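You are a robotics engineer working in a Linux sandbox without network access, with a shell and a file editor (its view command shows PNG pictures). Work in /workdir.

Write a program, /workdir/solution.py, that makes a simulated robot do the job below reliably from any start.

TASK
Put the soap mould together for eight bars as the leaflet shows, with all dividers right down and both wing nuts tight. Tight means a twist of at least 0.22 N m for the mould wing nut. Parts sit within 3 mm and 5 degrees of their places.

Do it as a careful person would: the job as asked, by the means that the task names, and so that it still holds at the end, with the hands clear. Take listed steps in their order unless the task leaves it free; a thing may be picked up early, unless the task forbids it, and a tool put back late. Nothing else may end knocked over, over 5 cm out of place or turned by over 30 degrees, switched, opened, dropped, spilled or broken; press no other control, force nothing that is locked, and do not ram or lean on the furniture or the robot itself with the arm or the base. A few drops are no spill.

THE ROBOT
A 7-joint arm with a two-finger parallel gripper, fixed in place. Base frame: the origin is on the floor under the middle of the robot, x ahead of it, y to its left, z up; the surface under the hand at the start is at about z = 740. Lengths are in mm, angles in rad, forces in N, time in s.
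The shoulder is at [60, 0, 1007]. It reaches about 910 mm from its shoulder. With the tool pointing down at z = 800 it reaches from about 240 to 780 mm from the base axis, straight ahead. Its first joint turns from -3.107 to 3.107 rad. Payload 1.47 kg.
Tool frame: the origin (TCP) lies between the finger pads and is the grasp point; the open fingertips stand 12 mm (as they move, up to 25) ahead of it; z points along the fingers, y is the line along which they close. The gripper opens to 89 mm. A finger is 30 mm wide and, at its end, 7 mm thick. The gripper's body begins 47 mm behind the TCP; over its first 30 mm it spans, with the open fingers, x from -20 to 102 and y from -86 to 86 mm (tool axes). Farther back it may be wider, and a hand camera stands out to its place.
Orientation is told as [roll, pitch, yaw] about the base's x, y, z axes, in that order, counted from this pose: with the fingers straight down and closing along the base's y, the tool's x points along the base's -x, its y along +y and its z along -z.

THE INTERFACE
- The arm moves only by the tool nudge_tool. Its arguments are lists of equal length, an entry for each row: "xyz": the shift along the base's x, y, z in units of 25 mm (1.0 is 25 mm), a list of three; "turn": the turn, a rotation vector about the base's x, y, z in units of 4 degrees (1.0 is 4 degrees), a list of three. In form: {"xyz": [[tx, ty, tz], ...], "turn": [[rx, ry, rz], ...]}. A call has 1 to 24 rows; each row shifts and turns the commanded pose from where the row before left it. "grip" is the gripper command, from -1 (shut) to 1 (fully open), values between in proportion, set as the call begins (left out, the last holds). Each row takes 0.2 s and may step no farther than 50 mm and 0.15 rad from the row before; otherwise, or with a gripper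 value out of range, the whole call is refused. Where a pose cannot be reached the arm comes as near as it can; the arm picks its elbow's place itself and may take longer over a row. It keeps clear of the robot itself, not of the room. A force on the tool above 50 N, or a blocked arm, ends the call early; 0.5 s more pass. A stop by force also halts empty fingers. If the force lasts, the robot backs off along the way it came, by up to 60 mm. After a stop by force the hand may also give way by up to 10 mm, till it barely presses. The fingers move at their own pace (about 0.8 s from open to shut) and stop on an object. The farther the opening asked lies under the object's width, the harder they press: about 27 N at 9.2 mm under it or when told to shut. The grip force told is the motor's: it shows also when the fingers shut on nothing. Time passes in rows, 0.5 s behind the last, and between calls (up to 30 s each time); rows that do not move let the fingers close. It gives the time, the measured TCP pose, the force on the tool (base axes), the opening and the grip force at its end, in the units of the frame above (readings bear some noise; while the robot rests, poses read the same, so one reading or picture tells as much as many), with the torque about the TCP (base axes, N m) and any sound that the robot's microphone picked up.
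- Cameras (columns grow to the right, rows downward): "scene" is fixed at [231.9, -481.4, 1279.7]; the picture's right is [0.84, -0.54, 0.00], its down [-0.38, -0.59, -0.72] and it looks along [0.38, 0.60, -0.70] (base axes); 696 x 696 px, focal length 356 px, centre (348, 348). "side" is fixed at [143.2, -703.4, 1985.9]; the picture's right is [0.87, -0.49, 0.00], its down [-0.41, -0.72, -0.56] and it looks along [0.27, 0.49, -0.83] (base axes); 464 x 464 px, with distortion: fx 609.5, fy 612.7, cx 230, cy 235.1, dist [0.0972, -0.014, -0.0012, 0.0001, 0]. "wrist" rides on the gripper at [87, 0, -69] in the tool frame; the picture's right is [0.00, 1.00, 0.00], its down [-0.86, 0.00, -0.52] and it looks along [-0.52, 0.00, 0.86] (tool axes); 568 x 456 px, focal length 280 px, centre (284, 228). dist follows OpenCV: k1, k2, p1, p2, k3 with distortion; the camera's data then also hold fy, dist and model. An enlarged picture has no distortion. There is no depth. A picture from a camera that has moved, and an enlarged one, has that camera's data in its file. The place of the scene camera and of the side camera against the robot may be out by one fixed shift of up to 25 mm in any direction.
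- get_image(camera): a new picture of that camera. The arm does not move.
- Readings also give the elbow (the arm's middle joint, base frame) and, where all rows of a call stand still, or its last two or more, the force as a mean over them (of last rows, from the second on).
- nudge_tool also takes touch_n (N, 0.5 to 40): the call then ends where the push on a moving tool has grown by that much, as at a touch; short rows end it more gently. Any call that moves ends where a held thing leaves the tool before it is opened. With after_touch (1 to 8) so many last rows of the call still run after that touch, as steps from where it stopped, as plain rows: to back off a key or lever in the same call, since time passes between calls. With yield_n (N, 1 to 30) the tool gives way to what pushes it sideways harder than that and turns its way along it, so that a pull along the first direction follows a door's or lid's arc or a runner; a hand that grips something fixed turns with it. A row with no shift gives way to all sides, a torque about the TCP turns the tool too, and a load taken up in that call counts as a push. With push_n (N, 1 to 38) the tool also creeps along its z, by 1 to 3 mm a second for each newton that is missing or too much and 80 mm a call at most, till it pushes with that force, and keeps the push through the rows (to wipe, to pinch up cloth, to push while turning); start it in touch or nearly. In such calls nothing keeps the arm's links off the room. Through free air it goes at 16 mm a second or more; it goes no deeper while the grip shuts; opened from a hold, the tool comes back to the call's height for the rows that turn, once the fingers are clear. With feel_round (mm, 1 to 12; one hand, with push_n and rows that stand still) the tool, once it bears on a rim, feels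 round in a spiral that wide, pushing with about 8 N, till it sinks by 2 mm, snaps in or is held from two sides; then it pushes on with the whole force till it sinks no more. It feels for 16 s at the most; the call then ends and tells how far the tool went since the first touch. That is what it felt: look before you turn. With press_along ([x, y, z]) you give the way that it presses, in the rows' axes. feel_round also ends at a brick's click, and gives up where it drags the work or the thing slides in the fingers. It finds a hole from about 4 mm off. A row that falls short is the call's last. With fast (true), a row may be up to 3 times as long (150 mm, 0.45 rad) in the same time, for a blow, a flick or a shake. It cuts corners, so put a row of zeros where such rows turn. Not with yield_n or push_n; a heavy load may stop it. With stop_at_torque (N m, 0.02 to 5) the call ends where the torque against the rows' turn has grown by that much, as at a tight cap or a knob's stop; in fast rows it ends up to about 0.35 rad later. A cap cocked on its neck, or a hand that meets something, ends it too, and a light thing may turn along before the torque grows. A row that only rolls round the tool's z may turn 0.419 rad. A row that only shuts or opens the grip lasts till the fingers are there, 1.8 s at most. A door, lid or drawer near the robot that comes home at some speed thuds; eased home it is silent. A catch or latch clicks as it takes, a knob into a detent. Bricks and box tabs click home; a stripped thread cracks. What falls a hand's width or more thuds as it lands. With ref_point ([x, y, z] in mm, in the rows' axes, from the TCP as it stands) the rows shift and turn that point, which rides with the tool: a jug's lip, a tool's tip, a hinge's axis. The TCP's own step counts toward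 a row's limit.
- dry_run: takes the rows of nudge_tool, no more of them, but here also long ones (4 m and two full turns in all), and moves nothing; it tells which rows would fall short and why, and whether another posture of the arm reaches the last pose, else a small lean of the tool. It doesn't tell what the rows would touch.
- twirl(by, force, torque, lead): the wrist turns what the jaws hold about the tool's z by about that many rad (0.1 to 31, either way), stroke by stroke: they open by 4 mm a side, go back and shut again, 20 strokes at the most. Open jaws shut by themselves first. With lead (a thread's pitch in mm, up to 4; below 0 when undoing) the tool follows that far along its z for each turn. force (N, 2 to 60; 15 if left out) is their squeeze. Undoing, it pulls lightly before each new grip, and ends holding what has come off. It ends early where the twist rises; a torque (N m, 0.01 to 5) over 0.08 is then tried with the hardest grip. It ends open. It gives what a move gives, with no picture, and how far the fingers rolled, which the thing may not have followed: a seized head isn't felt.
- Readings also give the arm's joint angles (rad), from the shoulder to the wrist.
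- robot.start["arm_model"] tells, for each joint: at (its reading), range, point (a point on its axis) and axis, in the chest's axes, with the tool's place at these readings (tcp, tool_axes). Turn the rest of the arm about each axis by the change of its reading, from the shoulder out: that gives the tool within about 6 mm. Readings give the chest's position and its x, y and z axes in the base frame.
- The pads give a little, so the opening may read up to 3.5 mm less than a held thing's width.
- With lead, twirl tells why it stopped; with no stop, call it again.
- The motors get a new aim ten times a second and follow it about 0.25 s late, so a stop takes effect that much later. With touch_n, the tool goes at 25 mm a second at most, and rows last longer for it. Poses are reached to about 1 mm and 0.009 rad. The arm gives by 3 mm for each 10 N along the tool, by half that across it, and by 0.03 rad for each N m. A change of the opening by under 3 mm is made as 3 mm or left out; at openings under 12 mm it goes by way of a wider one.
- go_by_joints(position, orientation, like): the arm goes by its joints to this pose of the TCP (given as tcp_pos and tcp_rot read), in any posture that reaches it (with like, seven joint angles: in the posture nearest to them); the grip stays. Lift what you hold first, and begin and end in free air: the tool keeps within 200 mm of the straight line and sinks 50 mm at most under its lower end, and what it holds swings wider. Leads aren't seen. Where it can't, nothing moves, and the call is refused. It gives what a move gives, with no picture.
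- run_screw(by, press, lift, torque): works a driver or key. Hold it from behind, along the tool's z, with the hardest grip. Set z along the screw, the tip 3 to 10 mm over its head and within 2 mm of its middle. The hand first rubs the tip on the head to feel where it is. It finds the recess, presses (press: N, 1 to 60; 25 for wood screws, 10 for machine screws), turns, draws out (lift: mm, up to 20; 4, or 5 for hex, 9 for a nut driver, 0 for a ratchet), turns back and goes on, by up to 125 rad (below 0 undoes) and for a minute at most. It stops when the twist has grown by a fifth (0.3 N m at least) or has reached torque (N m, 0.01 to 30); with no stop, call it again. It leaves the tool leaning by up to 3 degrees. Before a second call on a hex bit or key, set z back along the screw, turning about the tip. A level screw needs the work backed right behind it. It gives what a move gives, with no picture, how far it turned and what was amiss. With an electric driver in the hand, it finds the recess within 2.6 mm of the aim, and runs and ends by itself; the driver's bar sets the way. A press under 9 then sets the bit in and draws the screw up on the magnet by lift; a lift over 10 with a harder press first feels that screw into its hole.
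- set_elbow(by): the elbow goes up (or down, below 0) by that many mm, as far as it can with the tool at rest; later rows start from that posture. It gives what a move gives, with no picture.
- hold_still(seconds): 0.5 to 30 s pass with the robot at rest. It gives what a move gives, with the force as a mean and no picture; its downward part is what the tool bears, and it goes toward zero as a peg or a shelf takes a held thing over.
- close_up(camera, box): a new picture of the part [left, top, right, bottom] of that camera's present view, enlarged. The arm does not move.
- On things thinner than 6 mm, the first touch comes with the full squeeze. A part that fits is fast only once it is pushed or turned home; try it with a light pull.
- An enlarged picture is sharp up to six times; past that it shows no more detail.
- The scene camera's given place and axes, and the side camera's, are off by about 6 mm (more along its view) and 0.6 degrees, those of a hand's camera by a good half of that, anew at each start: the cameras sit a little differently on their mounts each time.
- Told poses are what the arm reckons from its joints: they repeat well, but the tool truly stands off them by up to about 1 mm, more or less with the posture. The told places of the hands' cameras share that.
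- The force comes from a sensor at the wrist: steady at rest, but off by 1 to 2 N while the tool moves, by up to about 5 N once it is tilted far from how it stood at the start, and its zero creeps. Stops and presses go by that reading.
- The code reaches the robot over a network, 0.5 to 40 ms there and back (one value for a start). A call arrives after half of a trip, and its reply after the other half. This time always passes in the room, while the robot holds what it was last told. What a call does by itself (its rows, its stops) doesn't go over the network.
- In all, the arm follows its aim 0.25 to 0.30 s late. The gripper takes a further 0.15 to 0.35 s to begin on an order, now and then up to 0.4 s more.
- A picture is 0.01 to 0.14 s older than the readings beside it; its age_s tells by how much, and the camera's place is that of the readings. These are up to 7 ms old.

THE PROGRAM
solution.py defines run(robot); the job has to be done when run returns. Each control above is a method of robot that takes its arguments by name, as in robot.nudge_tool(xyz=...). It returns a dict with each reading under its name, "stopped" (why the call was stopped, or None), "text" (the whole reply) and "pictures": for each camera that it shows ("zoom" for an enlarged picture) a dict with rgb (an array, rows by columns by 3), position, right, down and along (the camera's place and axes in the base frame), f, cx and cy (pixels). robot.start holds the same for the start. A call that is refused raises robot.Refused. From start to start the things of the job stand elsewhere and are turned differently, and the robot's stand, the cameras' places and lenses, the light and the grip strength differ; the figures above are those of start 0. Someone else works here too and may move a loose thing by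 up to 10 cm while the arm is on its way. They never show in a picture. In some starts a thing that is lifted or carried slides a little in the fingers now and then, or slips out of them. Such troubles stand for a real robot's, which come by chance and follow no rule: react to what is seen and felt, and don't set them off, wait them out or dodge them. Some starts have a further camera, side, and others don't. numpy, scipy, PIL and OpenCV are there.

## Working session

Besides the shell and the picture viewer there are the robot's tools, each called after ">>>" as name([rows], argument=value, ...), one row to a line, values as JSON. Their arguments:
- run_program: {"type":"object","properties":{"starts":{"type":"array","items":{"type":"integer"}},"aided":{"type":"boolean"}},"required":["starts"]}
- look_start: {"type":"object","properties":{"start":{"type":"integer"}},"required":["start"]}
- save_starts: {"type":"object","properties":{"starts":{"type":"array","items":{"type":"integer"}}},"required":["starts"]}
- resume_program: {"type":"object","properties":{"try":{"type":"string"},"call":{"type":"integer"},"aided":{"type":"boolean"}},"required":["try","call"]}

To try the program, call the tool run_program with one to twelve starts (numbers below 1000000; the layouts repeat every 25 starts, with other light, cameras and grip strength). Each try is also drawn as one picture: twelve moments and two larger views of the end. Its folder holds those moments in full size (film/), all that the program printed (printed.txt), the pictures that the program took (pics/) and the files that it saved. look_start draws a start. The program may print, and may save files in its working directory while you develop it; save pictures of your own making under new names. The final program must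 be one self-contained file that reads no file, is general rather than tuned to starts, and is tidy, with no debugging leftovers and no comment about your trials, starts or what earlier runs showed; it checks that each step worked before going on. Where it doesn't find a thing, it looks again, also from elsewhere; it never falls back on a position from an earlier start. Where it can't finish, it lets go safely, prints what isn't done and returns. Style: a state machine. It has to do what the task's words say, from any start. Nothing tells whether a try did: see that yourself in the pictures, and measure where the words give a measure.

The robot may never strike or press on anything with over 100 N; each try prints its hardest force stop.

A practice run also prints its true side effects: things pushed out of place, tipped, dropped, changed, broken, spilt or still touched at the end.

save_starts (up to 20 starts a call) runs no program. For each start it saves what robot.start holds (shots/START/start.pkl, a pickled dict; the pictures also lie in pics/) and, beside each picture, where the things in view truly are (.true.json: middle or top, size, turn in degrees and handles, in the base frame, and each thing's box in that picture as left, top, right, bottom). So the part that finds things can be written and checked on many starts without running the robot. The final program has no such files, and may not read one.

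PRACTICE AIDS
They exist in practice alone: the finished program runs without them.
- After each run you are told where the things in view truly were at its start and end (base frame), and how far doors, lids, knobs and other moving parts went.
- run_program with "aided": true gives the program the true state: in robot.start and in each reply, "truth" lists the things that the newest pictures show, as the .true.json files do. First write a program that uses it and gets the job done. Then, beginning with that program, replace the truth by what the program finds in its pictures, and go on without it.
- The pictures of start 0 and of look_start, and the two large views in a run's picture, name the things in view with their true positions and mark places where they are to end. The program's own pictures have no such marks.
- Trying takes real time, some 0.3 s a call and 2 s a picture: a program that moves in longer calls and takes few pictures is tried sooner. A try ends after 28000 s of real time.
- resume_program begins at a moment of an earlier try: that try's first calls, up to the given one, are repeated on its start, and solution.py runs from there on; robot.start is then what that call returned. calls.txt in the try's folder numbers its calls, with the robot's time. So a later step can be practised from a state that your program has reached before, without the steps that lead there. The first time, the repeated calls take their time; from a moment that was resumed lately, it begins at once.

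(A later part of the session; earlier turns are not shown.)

```bash
cd /workdir && W=150 ./lg runs/029_start1 | grep -v " s by\| best" | tail -32
```

```text
 #71 n2 p 522.1 110.2 778.0 F -0.3 -0.2 2.4 M 0.00 0.04 0.01 o0.0 e 0.2 -0.1 1.2
 #72 n7 p 515.9 120.4 778.1 F 0.8 -1.2 2.4 M -0.05 0.01 0.01 o0.0 e 0.6 -0.5 1.3
 #73 n7 p 508.9 131.4 778.0 F 1.0 -1.4 2.8 M -0.06 0.03 0.03 o0.0 e 0.2 -0.2 1.2
 #74 n8 p 508.7 131.1 816.8 F -0.1 -0.1 -0.2 M 0.00 0.00 0.00 o0.0 e -0.0 -0.5 0.0
 #75 n5 p 503.0 118.5 859.9 F 0.0 0.2 -0.1 M -0.02 0.00 -0.01 o0.0 e 0.6 -0.5 0.4
 #77 n1 p 502.1 119.2 859.5 F -0.1 0.1 -0.3 M -0.02 0.00 -0.01 o0.0 e -0.3 0.2 -0.0
AT 4 [518.26 118.5 746.44]
 #79 n1 grip=-1.0 p 502.2 119.2 859.5 F -0.2 0.0 -0.4 M 0.00 -0.02 -0.01 o0.0 e -0.2 0.2 -0.0
 #80 n5 p 517.5 118.6 839.2 F -0.2 -0.4 -0.4 M 0.01 0.04 0.00 o0.0 e -0.8 0.1 -0.2
 #82 n3 p 518.4 119.1 793.1 F 0.0 -0.1 0.1 M 0.01 0.01 0.00 o0.0 e 0.1 0.6 0.1
 #83 n14 touch=3 p 518.9 117.7 778.1 F -0.3 -0.2 1.0 M -0.02 0.05 0.01 o0.0 TOUCH13: e 0.6 -0.8 0.0
 #84 n3 p 518.6 117.8 778.0 F -2.5 -0.9 6.8 M -0.05 0.09 0.01 o0.0 e 0.3 -0.7 2.9
 #85 n7 p 514.3 128.0 778.1 F 1.3 -2.8 5.0 M -0.09 0.06 0.03 o0.0 e 2.5 -1.2 3.0
 #86 n7 p 506.9 138.8 778.1 F 1.3 -2.7 5.1 M -0.11 0.05 0.04 o0.0 e 1.6 -1.1 3.0
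 #87 n8 p 505.2 139.3 815.1 F -0.1 0.1 -0.2 M -0.03 0.00 0.00 o0.0 e -0.1 -0.6 0.0
 #88 n5 p 499.1 126.7 859.0 F -0.1 0.0 0.0 M 0.00 0.01 0.00 o0.0 e 0.2 -0.4 -0.5
 #90 n1 p 498.8 127.3 860.5 F 0.0 -0.1 -0.2 M 0.02 0.02 0.00 o0.0 e -0.1 0.2 1.0
 #91 n1 p 498.7 127.5 859.3 F -0.3 -0.2 -0.1 M 0.03 -0.02 0.00 o0.0 e -0.2 0.4 -0.2
AT 10 [506.92 139.41 746.36]
 #93 n1 grip=-1.0 p 498.7 127.5 859.4 F -0.3 -0.1 0.0 M 0.02 -0.01 0.00 o0.0 e -0.2 0.4 -0.1
 #94 n5 p 506.4 139.2 838.6 F 0.0 0.0 0.1 M -0.01 0.00 0.00 o0.0 e -0.5 -0.2 -0.8
 #96 n3 p 507.3 139.5 792.2 F -0.1 -0.1 -0.3 M 0.01 0.00 -0.01 o0.0 e 0.4 0.1 -0.4
 #97 n14 touch=3 p 507.4 139.4 778.2 F -0.2 0.0 0.2 M 0.00 -0.02 0.00 o0.0 TOUCH13: e 0.5 -0.0 -0.0
 #98 n6 p 507.5 139.4 778.1 F -6.2 -2.0 13.5 M -0.06 0.14 -0.01 o0.0 e 0.6 -0.0 5.9
 #99 n7 p 504.9 147.4 778.1 F 2.1 -4.7 10.2 M -0.15 0.08 0.07 o0.0 e 4.4 -2.7 5.9
 #100 n7 p 499.2 158.1 778.2 F 3.5 -4.6 9.7 M -0.16 0.06 0.07 o0.0 e 5.1 -2.8 6.0
 #101 n8 p 494.4 161.2 812.1 F -0.1 0.0 0.0 M 0.00 0.00 -0.01 o0.0 e 0.3 0.3 -0.1
 #102 n5 p 487.7 147.8 859.4 F -0.2 -0.2 -0.6 M 0.04 -0.01 0.00 o0.0 e -0.1 0.4 -0.1
 #103 n1 p 487.8 148.3 859.4 F -0.3 -0.3 0.0 M 0.04 -0.02 0.00 o0.0 e 0.0 0.9 -0.1
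 #104 n1 p 488.3 146.6 859.4 F -0.2 0.0 -0.2 M 0.00 0.00 -0.01 o0.0 e 0.5 -0.8 -0.1
AT 20 [495.8 159.77 746.2]
cpu 1.0175747 MB 111
```

```bash
cd /workdir && ls && wc -l src/*.py && cat mk lg sv && cat dev/x0.py && cat dev/hooks.py
```

```text
__pycache__
dev
lg
mk
mont.py
pics
pk.py
runs
shots
show_truth.py
solution.py
src
src_bak1
src_bak2
src_bak3
start0
sv
tmp
    96 src/a_geometry.py
   146 src/b_shapes.py
   284 src/c_fit.py
   174 src/d_find.py
    87 src/d_nut.py
   236 src/e_arm.py
   260 src/f_plan.py
    81 src/f_plan_nut.py
   245 src/g_bench.py
   679 src/h_job.py
  2288 total
#!/bin/sh
cd /workdir; cat src/[a-y]_*.py dev/hooks.py "$@" > solution.py; python3 -m py_compile solution.py
#!/bin/sh
# lg RUN [from-pattern] : compact log
sed -e 's/stopped in row \([0-9]*\): the force on the tool changed.*/TOUCH\1/' -e "s/{'touch_n': /{t/" -e 's/  */ /g' -e 's/\[ /[/g' -e 's/ \]/]/g' -e 's/-0\. /0 /g' -e 's/ 0\. / 0 /g' $1/log.txt | cut -c1-${W:-260}
#!/usr/bin/env python3
# sv cols scale run:view ...
exec(open('/workdir/dev/util.py').read())
ims=[];C={}
for a in sys.argv[3:]:
    r,i=a.split(':'); r=glob.glob('/workdir/runs/'+r)[0]
    if i=='end':
        im=cv2.imread(r+'/film.png')[600:,640:,::-1]; ims.append(im); continue
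    if r not in C: C[r]=load_views(r)
    ims.append(show(C[r][int(i.rstrip('n'))],float(sys.argv[2]),not i.endswith('n')))
mont(ims,'/workdir/tmp/a.png',int(sys.argv[1]),sys.argv[3:])


# ======== dev hooks
import pickle, traceback, time
np.set_printoptions(precision=2, suppress=True, linewidth=200)
LOG=open('log.txt','w'); VIEWS=[]; CALLS=[0]
def log(*a): LOG.write("\n"+" ".join(map(str,a))); LOG.flush()
G0=0
def desc(T):
    r=Rotation.from_matrix(T[:3,:3]).as_euler('xyz')/DEG
    return '[%.2f %.2f %.2f | %.2f %.2f %.2f]'%(*T[:3,3],*r)
class Spy:
    def __init__(s,robot): s.r=robot; s.start=robot.start; s.Refused=robot.Refused; s.truth=robot.start.get('truth'); s.all={}; s.note(robot.start)
    def note(s,r):
        if r.get('truth'):
            s.truth=r['truth']
            for t in r['truth']: s.all[(t['name'],tuple(t['centre']))]=t
    def __getattr__(s,n):
        if n.startswith('__'): raise AttributeError(n)
        f=getattr(s.r,n)
        def g(**k):
            CALLS[0]+=1; r=f(**k); s.note(r)
            if 'tcp_pos' in r:
                o=' '.join('%s=%s'%(a[:5],round(b,2) if isinstance(b,float) else b) for a,b in k.items() if a not in('xyz','turn','like','position','orientation'))
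                st=r['stopped'] or ''; st='TOUCH'+st.split()[3] if 'force on the tool changed' in st else 'TORQ'+st.split()[3] if 'torque grew' in st else st
                LOG.write('\n #%d %s%s %s p %.1f %.1f %.1f F %.1f %.1f %.1f M %.2f %.2f %.2f o%.1f %s'%(CALLS[0],n[0],len(k.get('xyz',[])) or '',o,*r['tcp_pos'],*r['force'],*r['wrist_torque'],r['opening'],st)+' '.join(l for l in r['text'].split('\n') if 'ound' in l or 'short' in l))
            return r
        return g
_follow=Arm.follow
def follow(self,*a,**k):
    r=_follow(self,*a,**k); LOG.write(' e %.1f %.1f %.1f'%tuple((self.tool-self.aim)[:3,3])); return r
Arm.follow=follow
_look=Arm.look
def look(self,window=None):
    v=_look(self,window); v.n=len(VIEWS); v.call=CALLS[0]
    d={k:x for k,x in vars(v).items() if k not in('_keys','rgb')}; d['png']=cv2.imencode('.png',np.clip(v.rgb,0,255).astype(np.uint8))[1]
    VIEWS.append(d); return v
def mark(v,bodies,mount):
    if getattr(v,'n',1e9)<len(VIEWS): VIEWS[v.n].update(bodies=bodies,mount=mount.copy())
Arm.look=look
_fit=Eye.fit
def fit(self,views,free,others=(),*a,**k):
    before={b:b.pose.copy() for b in free}
    m=_fit(self,views,free,others,*a,**k)
    if not getattr(self,'quiet',0):
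        log('  fit v%s'%[v.n for v in views],'; '.join('%s%s %d/%d e%d d%s'%(ab(b.shape),'*' if b.held else '',m[b].found,m[b].seen,m[b].ends,change_between(before[b],b.pose)*[1,1,1,57.3,57.3,57.3]) for b in free if free[b].max()>1e-5))
        for v in views: mark(v,[(b.shape.name,v.frame_of(b).copy()) for b in list(free)],self.mount)
    return m
Eye.fit=fit
def ab(sh): return ''.join(w[0] for w in sh.name.split()).upper()
_best=Eye.best_fit
def best_fit(self,views,body,*a):
    self.quiet=1; b=body.pose.copy(); m=_best(self,views,body,*a); self.quiet=0
    log('  best v%s'%[v.n for v in views],ab(body.shape),'%d/%d e%d'%(m.found,m.seen,m.ends),desc(body.pose),'d%s'%(change_between(b,body.pose)*[1,1,1,57.3,57.3,57.3]))
    for v in views: mark(v,[(body.shape.name,v.frame_of(body).copy())],self.mount)
    return m
Eye.best_fit=best_fit
_rect=Search.rectangles
def rect(self,shape,att,area):
    r=_rect(self,shape,att,area); log('  rect',ab(shape),'%.2f'%r[0][0],desc(r[0][1])); return r
Search.rectangles=rect
import builtins,warnings; warnings.simplefilter('ignore')
def print(*a): builtins.print(*a); log('!!',*a)
SH={'long mould side':SIDE,'short mould end':END,'long divider':LONG_DIVIDER,'cross divider':CROSS_DIVIDER,'teal clamp bar':BAR}
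for _n in ('fit','search',):
    def _mk(f,n):
        def g(self,nut,*a):
            self.depth=getattr(self,'depth',0)+1; r=f(self,nut,*a); self.depth-=1
            if not self.depth:
                log('  nut',n,[v.n for v in self.views],'%.2f'%r,desc(nut.pose),'held' if nut.held else '')
                for v in self.views: mark(v,[('wing nut',v.frame_of(nut).copy())],self.eye.mount)
            return r
        return g
    setattr(NutOutline,_n,_mk(getattr(NutOutline,_n),_n))
G=globals()
class Pk(pickle.Pickler):
    def persistent_id(s,o):
        if isinstance(o,Spy): return 'ROBOT'
        if isinstance(o,(Shape,Body,type)):
            for k,v in G.items():
                if v is o and (not isinstance(o,type) or o.__module__==Spy.__module__): return k
class Un(pickle.Unpickler):
    def persistent_load(s,k): return s.robot if k=='ROBOT' else G[k]
STATES=[]
def wrap_states():
    import inspect,re
    src=open(__file__).read() if '__file__' in G else open('solution.py').read()
    names=set(re.findall(r'(?:return|else|state =|state,) self\.(\w+)(?![\w(.\[])',src))
    for name,f in list(vars(Job).items()):
        if callable(f) and name in names:
            def mk(f,name):
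                def g(self):
                    log('==',name,'#%d'%CALLS[0],*([ab(self.plan.part.shape),'c%.1f'%self.plan.grasp.cost,'seat' if self.plan.seat else desc(self.plan.rest[-1])] if name=='approach' else []))
                    if name in CK: Pk(open('ck_%d_%s.pkl'%(CALLS[0],name),'wb')).dump(self)
                    return f(self)
                g.__name__=name
                return g
            setattr(Job,name,mk(f,name))
CK=('choose','study_nut','screw','carry_nut','search','recover','carry'); RESUME=None
_cs=Job.count_setback
def count_setback(self,reason):
    if isinstance(reason,Exception) and not isinstance(reason,Trouble): log(''.join(traceback.format_exception(reason)))
    _cs(self,reason)
Job.count_setback=count_setback
def dump(): pickle.dump(VIEWS,open('views.pkl','wb'))
def run(robot):
    wrap_states(); t0=time.process_time()
    if RESUME:
        u=Un(open(RESUME,'rb')); u.robot=Spy(robot); job=u.load(); n,st=RESUME.split('ck_')[-1][:-4].split('_',1); CALLS[0]=int(n); job.survey=getattr(job,st)
    else: job=Job(Spy(robot))
    try: job.run()
    except Exception: log(traceback.format_exc()); print(traceback.format_exc()[-400:])
    for s in job.seats:
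        if s.part: log(s.name,desc(inv(s.pose)@s.part.pose))
    import resource; log('cpu',time.process_time()-t0,'MB',resource.getrusage(0).ru_maxrss//1024); dump()
```

```bash
cd /workdir && sed -n 1,520p src/h_job.py
```

```text
# ---------------------------------------------------------------- the job

PATIENCE, SETBACK_EFFORT = 150, 5
LONGEST_HAUL = 36.0
RELEASE_HEIGHT = 16.0
CARRY_MARGIN = 22.0
ACROSS_TRIES = (0, 0.7, -0.7, 0, 1.3, -1.3, 0.4, -0.4, 1.9, -1.9)
HOLE_TRIES = [(0, 0)] + [(radius * math.cos(angle), radius * math.sin(angle))
                         for radius, count in ((1.1, 6), (2.1, 9)) for angle in np.arange(count) * 2 * math.pi / count]
JAM_TRIES = ((0, 0), (0, 0), (0.8, 0), (-0.8, 0), (0, 0.7), (0, -0.7), (1.6, 0), (-1.6, 0))
TIGHT = 0.34


class Job(Bench):
    """A state machine: each state is a method that gives the next state, or None at the end."""

    def __init__(self, robot):
        super().__init__(robot)
        self.plan = self.offset = self.scene = None
        self.nut = self.seat = self.nut_grasp = self.axis = None
        self.hauled = self.mould_checked = False
        self.effort = 0

    def run(self):
        """Steps through the states; gives up where much effort has brought no further part into the mould."""
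        state, most_placed = self.survey, 0
        while state:
            try:
                state = state()
            except Exception as trouble:  # whatever has gone wrong, the hand has to be freed
                self.count_setback(trouble)
                state = self.recover
            self.effort += 1
            if len(self.placed) > most_placed:
                self.effort, most_placed = 0, len(self.placed)
            if state and self.effort > PATIENCE:
                state = self.give_up()

    def count_setback(self, reason):
        print("Setback:", reason)
        self.effort += SETBACK_EFFORT

    # -- getting to know the table

    def survey(self):
        arm = self.arm
        arm.grip(FULL_OPENING)
        arm.unwind(SURVEY_SPOTS[0][0] * DEG)
        views = self.scan_table()
        frame = self.find_base(views)
        if frame is None:
            raise Trouble("the base of the mould is not to be seen")
        self.base, middle = Body(BASE, frame), frame[:3, 3]
        turned = [self.view_from(pose(np.r_[middle[:2], 935], tool_axes(arm.bearing(middle) + turn)))
                  for turn in (math.pi / 2, -math.pi / 2)]
        if not self.calibrate(views + turned):
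            self.base = None
            raise Trouble("the pictures of the base do not agree")
        self.find_parts(views)
        return self.choose

    def choose(self):
        """Picks the next step of the leaflet and the part for it."""
        empty = [seat for seat in self.seats if not seat.part]
        if not empty:
            return self.finish
        shape = empty[0].shape
        in_the_way = [seat for seat in self.seats[self.seats.index(empty[0]):] if seat.part and seat.shape is not shape]
        if in_the_way:
            return self.undo(in_the_way[-1])
        seats = [seat for seat in empty if seat.shape is shape]
        if shape in (SIDE, NUT) and len(seats) == 2 and not self.hauled and self.haulage() is not None:
            return self.haul
        parts = [part for part in self.loose if part.shape is shape]
        if not parts:
            return self.search
        if shape is NUT:
            self.nut, self.seat = parts[0], seats[0]
            return self.study_nut
        self.plan = plan_seating(self.arm, self.base, parts, seats, self.things)
        for part in parts:
            self.plan = self.plan or plan_shifting(self.arm, self.base, part, seats, self.things)
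        return self.approach if self.plan else self.lose(parts[0], "cannot be taken as it seems to lie")

    def studs(self):
        """The tips of the studs, the one nearer to the shoulder first."""
        tips = apply(self.base.pose, [(x, 0, STUD_HEIGHT) for x in (-STUD_X, STUD_X)])
        return sorted(tips, key=lambda tip: norm(tip - self.arm.shoulder))

    def haulage(self):
        """The shift of the mould that brings its far stud well within reach; None if needless or blocked."""
        near, far = self.studs()
        spare = self.arm.spare_reach(pose(far + 35 * EZ, tool_axes(0)))
        way = unit(near - far) * min(38 - spare, LONGEST_HAUL)
        room = clearance(shift(*way) @ self.base.pose, BASE.solids, self.others(self.base, *self.placed))
        return way if spare < 22 and room > 3 else None

    def haul(self):
        """Draws the mould a little nearer by the tip of its near stud."""
        arm, way = self.arm, self.haulage()
        self.hauled = True
        arm.grip(30)
        tool = pose(self.studs()[0] + (fingertip_reach(6) - 8) * EZ, tool_axes(math.atan2(-way[1], -way[0])))
        self.go(shift(z=25) @ tool)
        if arm.line(tool, step=3, touch_n=4):
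            arm.grip(0)
            if arm.opening > 3:
                arm.line(shift(*way) @ tool, step=3, touch_n=25)
                self.base.pose = shift(*(arm.tool - tool)[:2, 3]) @ self.base.pose
        self.let_go(30)
        self.take_stock(self.scan_round(self.base.pose[:3, 3]))
        return self.choose

    def undo(self, seat):
        """Takes a part out again, because one that has to go in before it has come out of its seat."""
        if seat.shape is NUT:
            return self.give_up
        part = self.unseat(seat)
        self.plan = plan_shifting(self.arm, self.base, part, [seat], self.things)
        return self.approach if self.plan else self.give_up

    # -- boards

    def approach(self):
        """Brings the hand in front of the part and makes sure that it is still there."""
        part, grasp = self.plan.part, self.plan.grasp
        part.pose = expected = part.pose @ self.plan.symmetry
        self.arm.grip(grasp.opening)
        view = self.view_from(part.pose @ grasp.closing @ shift(z=-STANDOFF))
        starts = [expected]
        if part.shape in (SIDE, END) and abs(expected[2, 2]) > 0.95:
            starts.append(expected @ turned_over(part.shape, EZ))
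        match = self.eye.best_fit([view], part, starts, where_seen(part), self.things, (4, 2.5, 1.5, 0.8))
        if match.seen > 30 and not match.convincing:
            part.pose = expected
            return self.lose(part)
        distance, angle = gap(expected @ grasp.closing, part.pose @ grasp.closing)
        return self.take if distance < 8 and angle < 5 * DEG else self.choose

    def take(self):
        arm, part, grasp = self.arm, self.plan.part, self.plan.grasp
        target = part.pose @ grasp.closing
        arm.line(target @ shift(z=-36), step=15)
        if not arm.line(target, step=4, touch_n=5) and gap(arm.tool, target)[0] > 2.5:
            raise Trouble("the fingers met something beside the " + part.shape.name)
        arm.grip(0)
        if abs(arm.opening - grasp.width + 0.8) > 3:
            raise Trouble("the fingers have not closed on the " + part.shape.name)
        off = change_between(target, arm.tool) * (1, 0, 1, 0, 1, 0)
        part.pose, part.held, arm.holding = inv(nudged(grasp.holding, off)), True, True
        if not arm.line(shift(z=25) @ arm.aim, step=6, touch_n=15):
            raise Trouble("the %s is stuck" % part.shape.name)
        return self.carry if self.plan.seat else self.put_down

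    def home(self):
        """Where the held part is to end: between the grooves that take it, as they really stand."""
        seat = self.plan.seat
        goal, holders = seat.pose, {END: SIDE, CROSS_DIVIDER: SIDE, LONG_DIVIDER: END}.get(seat.shape)
        if holders:
            ends = [apply(inv(goal) @ holder.part.pose, (apply(inv(holder.pose), goal[:3, 3])[0], 2, 0))
                    for holder in self.seats if holder.shape is holders]
            left, right = sorted(ends, key=lambda end: end[0])
            goal = goal @ flat_pose(0, (left[1] + right[1]) / 2, 0, math.atan2(*(right - left)[1::-1]))
        return self.base.pose @ goal

    def poised(self, heights, along=0.0, across=(0.0, 0.0)):
        """The tool's pose that holds the part's two lower corners, the far one first, so high over the seat's mouth."""
        part = self.plan.part
        length, _, height = part.shape.size
        far = -math.copysign(1, inv(part.pose)[0, 3])
        turn = far * np.array([0, heights[1] - heights[0], across[0] - across[1]]) / length
        offset = pose((far * along, np.mean(across), self.plan.seat.entry + np.mean(heights)), rot(turn))
        return self.home() @ shift(z=-height) @ offset @ shift(z=height) @ inv(part.pose)

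    def carry(self):
        """Brings the part over its seat, clear of the studs, and checks both in pictures."""
        part = self.plan.part
        rise = STUD_HEIGHT + 10 - (0 if part.shape is SIDE else WALL_HEIGHT)
        self.go(self.poised((rise, rise)), CARRY_MARGIN)
        if part.shape.colour != "wood":
            along = inv(part.pose)[0, 3]
            belied = self.sight_load().belied
            part.pose = part.pose @ shift(inv(part.pose)[0, 3] - along)
            if belied and self.plan.regrips < 2 or self.has_slid():
                return self.reset_grip
        if self.mould_in_doubt():
            return self.find_mould
        return self.thread_bar if part.shape is BAR else self.touch_off

    def mould_in_doubt(self):
        """Looks at the mould; right after it has been looked at from all sides, one poor picture does not count."""
        checked, self.mould_checked = self.mould_checked, False
        return not self.mould_stands() and not checked

    def has_slid(self):
        distance, angle = gap(inv(self.plan.part.pose), self.plan.grasp.holding)
        return distance > 8 or angle > 4 * DEG

    def reset_grip(self):
        """Stands a part that may have slid on the table to take it anew; a divider stays between the fingers for that."""
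        arm, part, grasp = self.arm, self.plan.part, self.plan.grasp
        self.count_setback("the %s has to be gripped anew" % part.shape.name)
        self.plan.regrips += 1
        target, hang = plan_standing(arm, part.shape, grasp, self.things), 0.4 * part.shape.size[0]
        part.pose = inv(grasp.holding)
        self.go(shift(z=hang) @ target, hang)
        arm.line(shift(z=-3) @ target, step=2.5, touch_n=8)
        if part.shape not in DIVIDERS:
            part.pose, part.held = target @ part.pose, False
            self.let_go(grasp.opening)
            return self.inspect
        arm.holding = False
        arm.grip(grasp.width + 8)
        arm.line(target, step=3, touch_n=6)
        arm.holding = True
        arm.grip(0)
        arm.line(shift(z=20) @ target, step=6)
        starts = [part.pose @ shift(along) for along in (0, -4, 4, -8, 8, -13, 13, -19, 19)]
        if self.eye.best_fit([arm.look()], part, starts, slack(3, 0.1, 0.3, 0.1, 0.15, 0.1), self.things,
                             (3, 1.5, 0.8)).share > 0.8:
            along = shift(inv(part.pose)[0, 3] - grasp.holding[0, 3])
            self.plan.grasp = replace(grasp, closing=along @ grasp.closing, holding=along @ grasp.holding)
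        part.pose = inv(self.plan.grasp.holding)
        return self.carry

    def touch_off(self):
        """Presses the board's lower edge down beside its groove, which levels it and tells its height."""
        arm, part, seat = self.arm, self.plan.part, self.plan.seat
        aside = (math.copysign(0.4 * part.shape.size[1] + 4, inv(seat.pose)[1, 3]),) * 2
        for _ in range(3):
            if not arm.line(self.poised((20, 20), 0, aside), self.poised((14, 14), 0, aside), step=4, touch_n=3):
                break
            arm.line(self.poised((5, 5), 0, aside), step=2.5, touch_n=3)
            arm.line(self.poised((-4, -4), 0, aside), step=1, touch_n=6)
            excess = arm.press() - self.poised((0, 0))[2, 3]
            level = pose(arm.tool[:3, 3], self.home()[:3, :3])
            tilt = rot_vector((inv(level) @ arm.tool @ part.pose)[:3, :3]) * EY
            part.pose = inv(arm.tool) @ shift(z=-excess) @ level @ spin(-tilt) @ inv(level) @ arm.tool @ part.pose
            if self.has_slid():
                break
            arm.line(self.poised((3.5, 3.5), 0, aside), step=3)
            if abs(excess) < 2.5:
                arm.line(self.poised((3.5, 3.5)), step=3)
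                self.sight_mould()
                return self.enter
        arm.line(shift(z=30) @ arm.aim, step=6)
        return self.reset_grip

    def dip(self, start, stop, onward, lean):
        """Swings a corner down from one pose to the next and moves it onward; tells whether it is in its groove.

        A corner that misses lands on the groove's edge, or it pushes a loose side outwards by more than `lean`.
        """
        arm = self.arm
        arm.line(start, step=2, turn=0.01)
        if arm.follow([blend(start, stop, share) for share in np.linspace(0.1, 1, 10)], touch_n=2.5, stop_at_torque=0.14):
            arm.line(onward, step=0.6, touch_n=3)
            if self.plan.part.shape not in (END, CROSS_DIVIDER) or self.sides_stand(lean):
                return True
            arm.line(stop, step=1)
        arm.line(start, step=1)
        return False

    def enter(self):
        """Sets the far corner into its groove, moves it to the groove's end and then lowers the near corner."""
        arm, shape = self.arm, self.plan.part.shape
        back, forth = {SIDE: (-3, 5), LONG_DIVIDER: (-1.4, 2.4)}.get(shape, (-1.8, 2))
        for far in ACROSS_TRIES:
            start, stop, ahead = (self.poised((height, 2.5), along, (far, far))
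                                  for height, along in ((2.5, back), (-3, back), (-3, forth)))
            if self.dip(start, stop, ahead, 4):
                break
        else:
            raise Trouble("the %s does not find its groove" % shape.name)
        along = forth - gap(arm.aim, ahead)[0]
        home = along - 0.6 if shape is SIDE and along < forth - 0.1 else 0
        for near in ACROSS_TRIES:
            across = far, 0.6 * far + near
            if self.dip(self.poised((-3, 2.5), along, across), self.poised((-3, -3), along, across),
                        self.poised((-3, -3), home, across), 2.5):
                self.offset = home, 0.7 * np.array(across)
                return self.sink
        raise Trouble("the %s does not find its second groove" % shape.name)

    def thread_bar(self):
        """Finds the stud with the bar's hole."""
        arm = self.arm
        if not arm.line(self.poised((4, 4)), step=4, touch_n=3):
            raise Trouble("the clamp bar touched the stud too early")
        self.sight_mould()
        for along, across in HOLE_TRIES:
            arm.line(self.poised((2, 2), along, (across, across)))
            if arm.line(self.poised((-4, -4), along, (across, across)), step=0.9, touch_n=3):
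                self.offset = 0.7 * along, 0.7 * np.array([across, across])
                return self.sink
            arm.line(self.poised((2, 2), along, (across, across)))
        raise Trouble("the clamp bar does not find its stud")

    def sink(self):
        """Lowers the part, easing it past whatever it catches on, and lets go.

        A board between the loose sides is let go a little above its place: held fast, it would lever them over.
        """
        arm, part, seat = self.arm, self.plan.part, self.plan.seat
        along, across = self.offset
        height = (0 if part.shape in (SIDE, BAR) else RELEASE_HEIGHT) - seat.entry
        for ahead, aside in JAM_TRIES:
            goal = self.poised((height, height), along + ahead, across + aside)
            arm.line(shift(z=arm.aim[2, 3] - goal[2, 3]) @ goal, step=0.8, touch_n=6)
            if not arm.line(shift(z=-3) @ goal, step=2, touch_n=5):
                arm.press()
            excess = arm.tool[2, 3] - goal[2, 3]
            if excess < 4:
                break
            arm.line(shift(z=3.5) @ arm.aim)
        self.settle_in(part, seat, self.home())
        self.let_go(self.plan.grasp.opening)
        return self.choose if part.shape in (SIDE, BAR) and abs(excess) < 1.5 else self.press_home

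    def settle_in(self, part, seat, frame):
        part.pose, part.held, part.carrier, seat.part = inv(self.base.pose) @ frame, False, self.base, part
        self.loose.remove(part)

    def let_go(self, opening):
        arm = self.arm
        arm.holding = False
        arm.line(pose(np.r_[arm.aim[:2, 3], arm.tool[2, 3]], arm.aim[:3, :3]))
        arm.grip(opening)
        arm.line(arm.aim @ shift(z=-20), arm.eased(arm.polar(arm.aim @ shift(z=-STANDOFF))), step=10)

    def press_home(self):
        """Presses on the part's top with the fingertips and feels whether it is right down."""
        arm, part, seat = self.arm, self.plan.part, self.plan.seat
        level, heights = apply(self.base.pose, seat.pose[:3, 3])[2], []
        arm.line(shift(z=seat.entry / 2) @ arm.aim)
        arm.grip(0)
        upright = pose(axes=tool_axes(arm.bearing(arm.aim[:3, 3]) + arm.heading(arm.aim)))
        leans = [blend(upright, arm.aim, share)[:3, :3] for share in np.linspace(0, 1.2, 7)]
        for share in (-0.3, 0.3):
            spot = apply(part.frame, (share * part.shape.size[0], 0, 0))
            tools = [pose(spot - fingertip_reach(0) * axes[:, 2], axes) for axes in leans]
            tools = [shift(z=level - apply(tool, corners(finger_boxes(0)[0]))[:, 2].min()) @ tool for tool in tools]
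            for tool in [tool for tool in tools if strain(arm, tool, seat.entry + 6) < math.inf][:1]:
                arm.line(shift(z=seat.entry + 6) @ tool, step=8, touch_n=4)
                for step in (3, 1.5):
                    arm.line(shift(z=-5) @ tool, step=step, touch_n=6)
                heights.append(arm.tool[2, 3] - tool[2, 3])
                arm.line(shift(z=seat.entry + 6) @ tool, step=10)
        if heights and max(np.abs(heights)) < 2.2:
            return self.choose if self.mould_stands() else self.find_mould
        self.count_setback("%s is not right down" % seat.name)
        self.unseat(seat)
        part.pose = shift(z=np.mean(heights or [0])) @ part.pose
        return self.inspect

    def unseat(self, seat):
        part, seat.part = seat.part, None
        part.pose, part.carrier = part.frame, None
        self.loose.append(part)
        return part

    def put_down(self):
        """Sets the part down where it can be taken in a better way; in a slot it is then leant against the pegs."""
        arm, part, rest = self.arm, self.plan.part, self.plan.rest
        self.go(shift(z=28) @ rest[0] @ inv(part.pose))
        self.sight_load()
        for aside in (0, 3, -3, 6, -6):
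            way = [shift(*aside * rest[0][:3, 1] * (1, 1, 0)) @ frame @ inv(part.pose) for frame in rest]
            arm.line(shift(z=26) @ way[0], step=3)
            if arm.line(shift(z=5) @ way[0], step=2, touch_n=2.5):
                arm.lower(12, 2, step=0.7)
            excess = arm.tool[2, 3] - way[0][2, 3]
            if len(rest) == 1 or excess < 9:
                break
            arm.line(shift(z=12) @ arm.aim, step=3)
        if len(rest) > 1:
            arm.follow([shift(z=excess + 1) @ tool for tool in way[:-2]], touch_n=2)
        part.pose, part.held = rest[-1], False
        self.let_go(self.plan.grasp.width + 14)
        return self.inspect

    def inspect(self):
        """Looks from two sides at a part that has been set down."""
        arm, part = self.arm, self.plan.part
        arm.grip(FULL_OPENING)
        top, turn = apply(part.pose, corners(part.shape.bounds))[:, 2].max(), rot(EZ * arm.bearing(part.middle))
        views = [self.view_from(self.overhead(part.middle + turn @ (-20, aside, 0), top + 190)) for aside in (-70, 70)]
        if not self.eye.fit(views, {part: AT_REST}, self.things, (6, 4, 2.5, 1.5, 1))[part].convincing:
            return self.lose(part)
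        return self.choose

    # -- setbacks

    def lose(self, part, why="is not where it was"):
        """Forgets a loose part that is not where it was thought to be, and has it looked for round that place."""
        self.count_setback("a %s %s" % (part.shape.name, why))
        self.scene = self.arm.tool[:3, 3] if part.held else part.middle
        self.loose.remove(part)
        return self.search

    def take_stock(self, views):
        """Checks the known things against the views; follows a mould that has moved and forgets parts that are gone."""
        base = self.base
        matches = self.sight_mould(views)
        whole = self.mould_match(matches)
        if whole.seen > 150 and whole.share < 0.55 and not matches[base].convincing:
            frame = self.find_base(views)
            if frame is None:
                raise Trouble("the base of the mould is not to be seen")
            base.pose = min((frame, frame @ HALF_TURN), key=lambda option: gap(option, base.pose)[1])
            matches = self.sight_mould(views)
        for seat in self.seats:
            if seat.part in self.unsecured and matches[seat.part].belied:
                seat.part = None
        for part in self.loose[:]:
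            if not part.held and part.shape is not NUT:
                trial = Body(part.shape, part.pose)
                if self.eye.fit(views, {trial: where_seen(part)}, self.others(part), (3, 1.5, 1))[trial].belied:
                    self.loose.remove(part)

    def lacking(self):
        """The shapes of the parts that are neither in the mould nor known to lie anywhere."""
        shapes = [seat.shape for seat in self.seats if not seat.part]
        for part in self.loose:
            shapes.remove(part.shape)
        return shapes

    def gather(self, views, area):
        """Takes stock and looks for every part that is lacking; one that turns up in its seat counts as placed."""
        self.take_stock(views)
        for shape in self.lacking():
            part = self.find_stray(views, shape, area)
            if part:
                self.loose.append(part)
                for seat, turn in itertools.product(self.seats, symmetries(shape)):
                    distance, angle = gap(self.base.pose @ seat.pose, part.frame @ turn)
                    if seat.shape is shape is not NUT and not seat.part and distance < 2.5 and angle < 3 * DEG:
                        self.settle_in(part, seat, part.frame @ turn)

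    def search(self):
        """Looks round the place of a setback and, if a part is still lacking, all over the table."""
        self.arm.grip(FULL_OPENING)
        place, self.scene = self.scene, None
        if place is not None:
            self.gather(self.scan_round(place), (place[:2] - 230, place[:2] + 230))
        for mirrored in (False, True):
            if self.lacking():
                self.gather(self.scan_table(mirrored), WORK_AREA)
        if self.lacking():
            print("Not to be found:", ", ".join(shape.name for shape in self.lacking()))
            return self.give_up
        return self.choose

    def find_mould(self):
        """Looks at the mould from all sides; a part in the hand is set down if an earlier one has come out."""
        self.count_setback("the mould does not look as it did")
        load, place = self.load, self.base.pose[:3, 3]
        self.gather(self.scan_round(place, 1130), (place[:2] - 300, place[:2] + 300))
        if not load:
            return self.choose
        if next(seat for seat in self.seats if not seat.part).shape is load.shape:
            self.mould_checked = True
            return self.carry_nut if load.shape is NUT else self.carry
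        if load.shape is NUT:
            return self.put_nut_down
        self.plan = plan_shifting(self.arm, self.base, load, [self.plan.seat], self.things, self.plan.grasp)
        return self.put_down if self.plan else self.give_up

    def recover(self):
        """Frees the hand after a setback and picks the job up again."""
        arm, load = self.arm, self.load
        held, arm.holding = arm.holding, False
        arm.rest()
        if load and held and arm.opening > 1.2:
            arm.holding = True
            if arm.line(arm.eased(arm.polar(shift(z=60) @ arm.aim)), step=4, touch_n=8):
                self.ease_wrist()
                if load.shape is NUT:
                    return self.put_nut_down
                return self.reset_grip if self.plan.seat else self.put_down
            if load.shape is NUT and min(norm(apply(arm.tool, load.pose[:3, 3]) - tip) for tip in self.studs()) < 15:
                self.leave_on_thread()
        self.scene = arm.tool[:3, 3]
        if self.load:
            self.loose.remove(load)
        self.let_go(WING_SPAN + 10 if self.axis is not None else arm.opening + 8)
        self.ease_wrist()
        if self.axis is not None:
            return self.rejoin_nut
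        return self.search if self.base else self.survey

    def ease_wrist(self):
        arm = self.arm
        if abs(arm.joints[4]) > 2 or arm.joints[5] < 0 or abs(arm.joints[6]) > 3:
            arm.unwind(arm.bearing(arm.tool[:3, 3]))

    def give_up(self):
        """Sets down what the hand holds, takes the hand clear and tells what is not done."""
        arm = self.arm
        print("Not done:", ", ".join(seat.name for seat in self.seats if not seat.part))
        try:
            if self.load:
                spot = free_spots(arm, self.things, 1)[0]
                self.go(pose(spot + (0, 0, 200), arm.aim[:3, :3]))
                arm.lower(200, 3, step=4)
            self.let_go(WING_SPAN + 20)
        except Exception as trouble:
            print("The hand may not be clear:", trouble)

    def finish(self):
        """Takes the hand clear and has a last look."""
        self.go(self.overhead(self.base.pose[:3, 3], 1100))
        print("The mould is together." if self.mould_stands() else "The mould does not look as the leaflet shows it.")

    # -- the wing nuts

    def study_nut(self):
        """Looks closely at how the nut rests, from above and from where the hand will take it."""
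        arm, nut = self.arm, self.nut
        expected, level = nut.middle, Relief(self.others(nut)).under(nut.middle)
```

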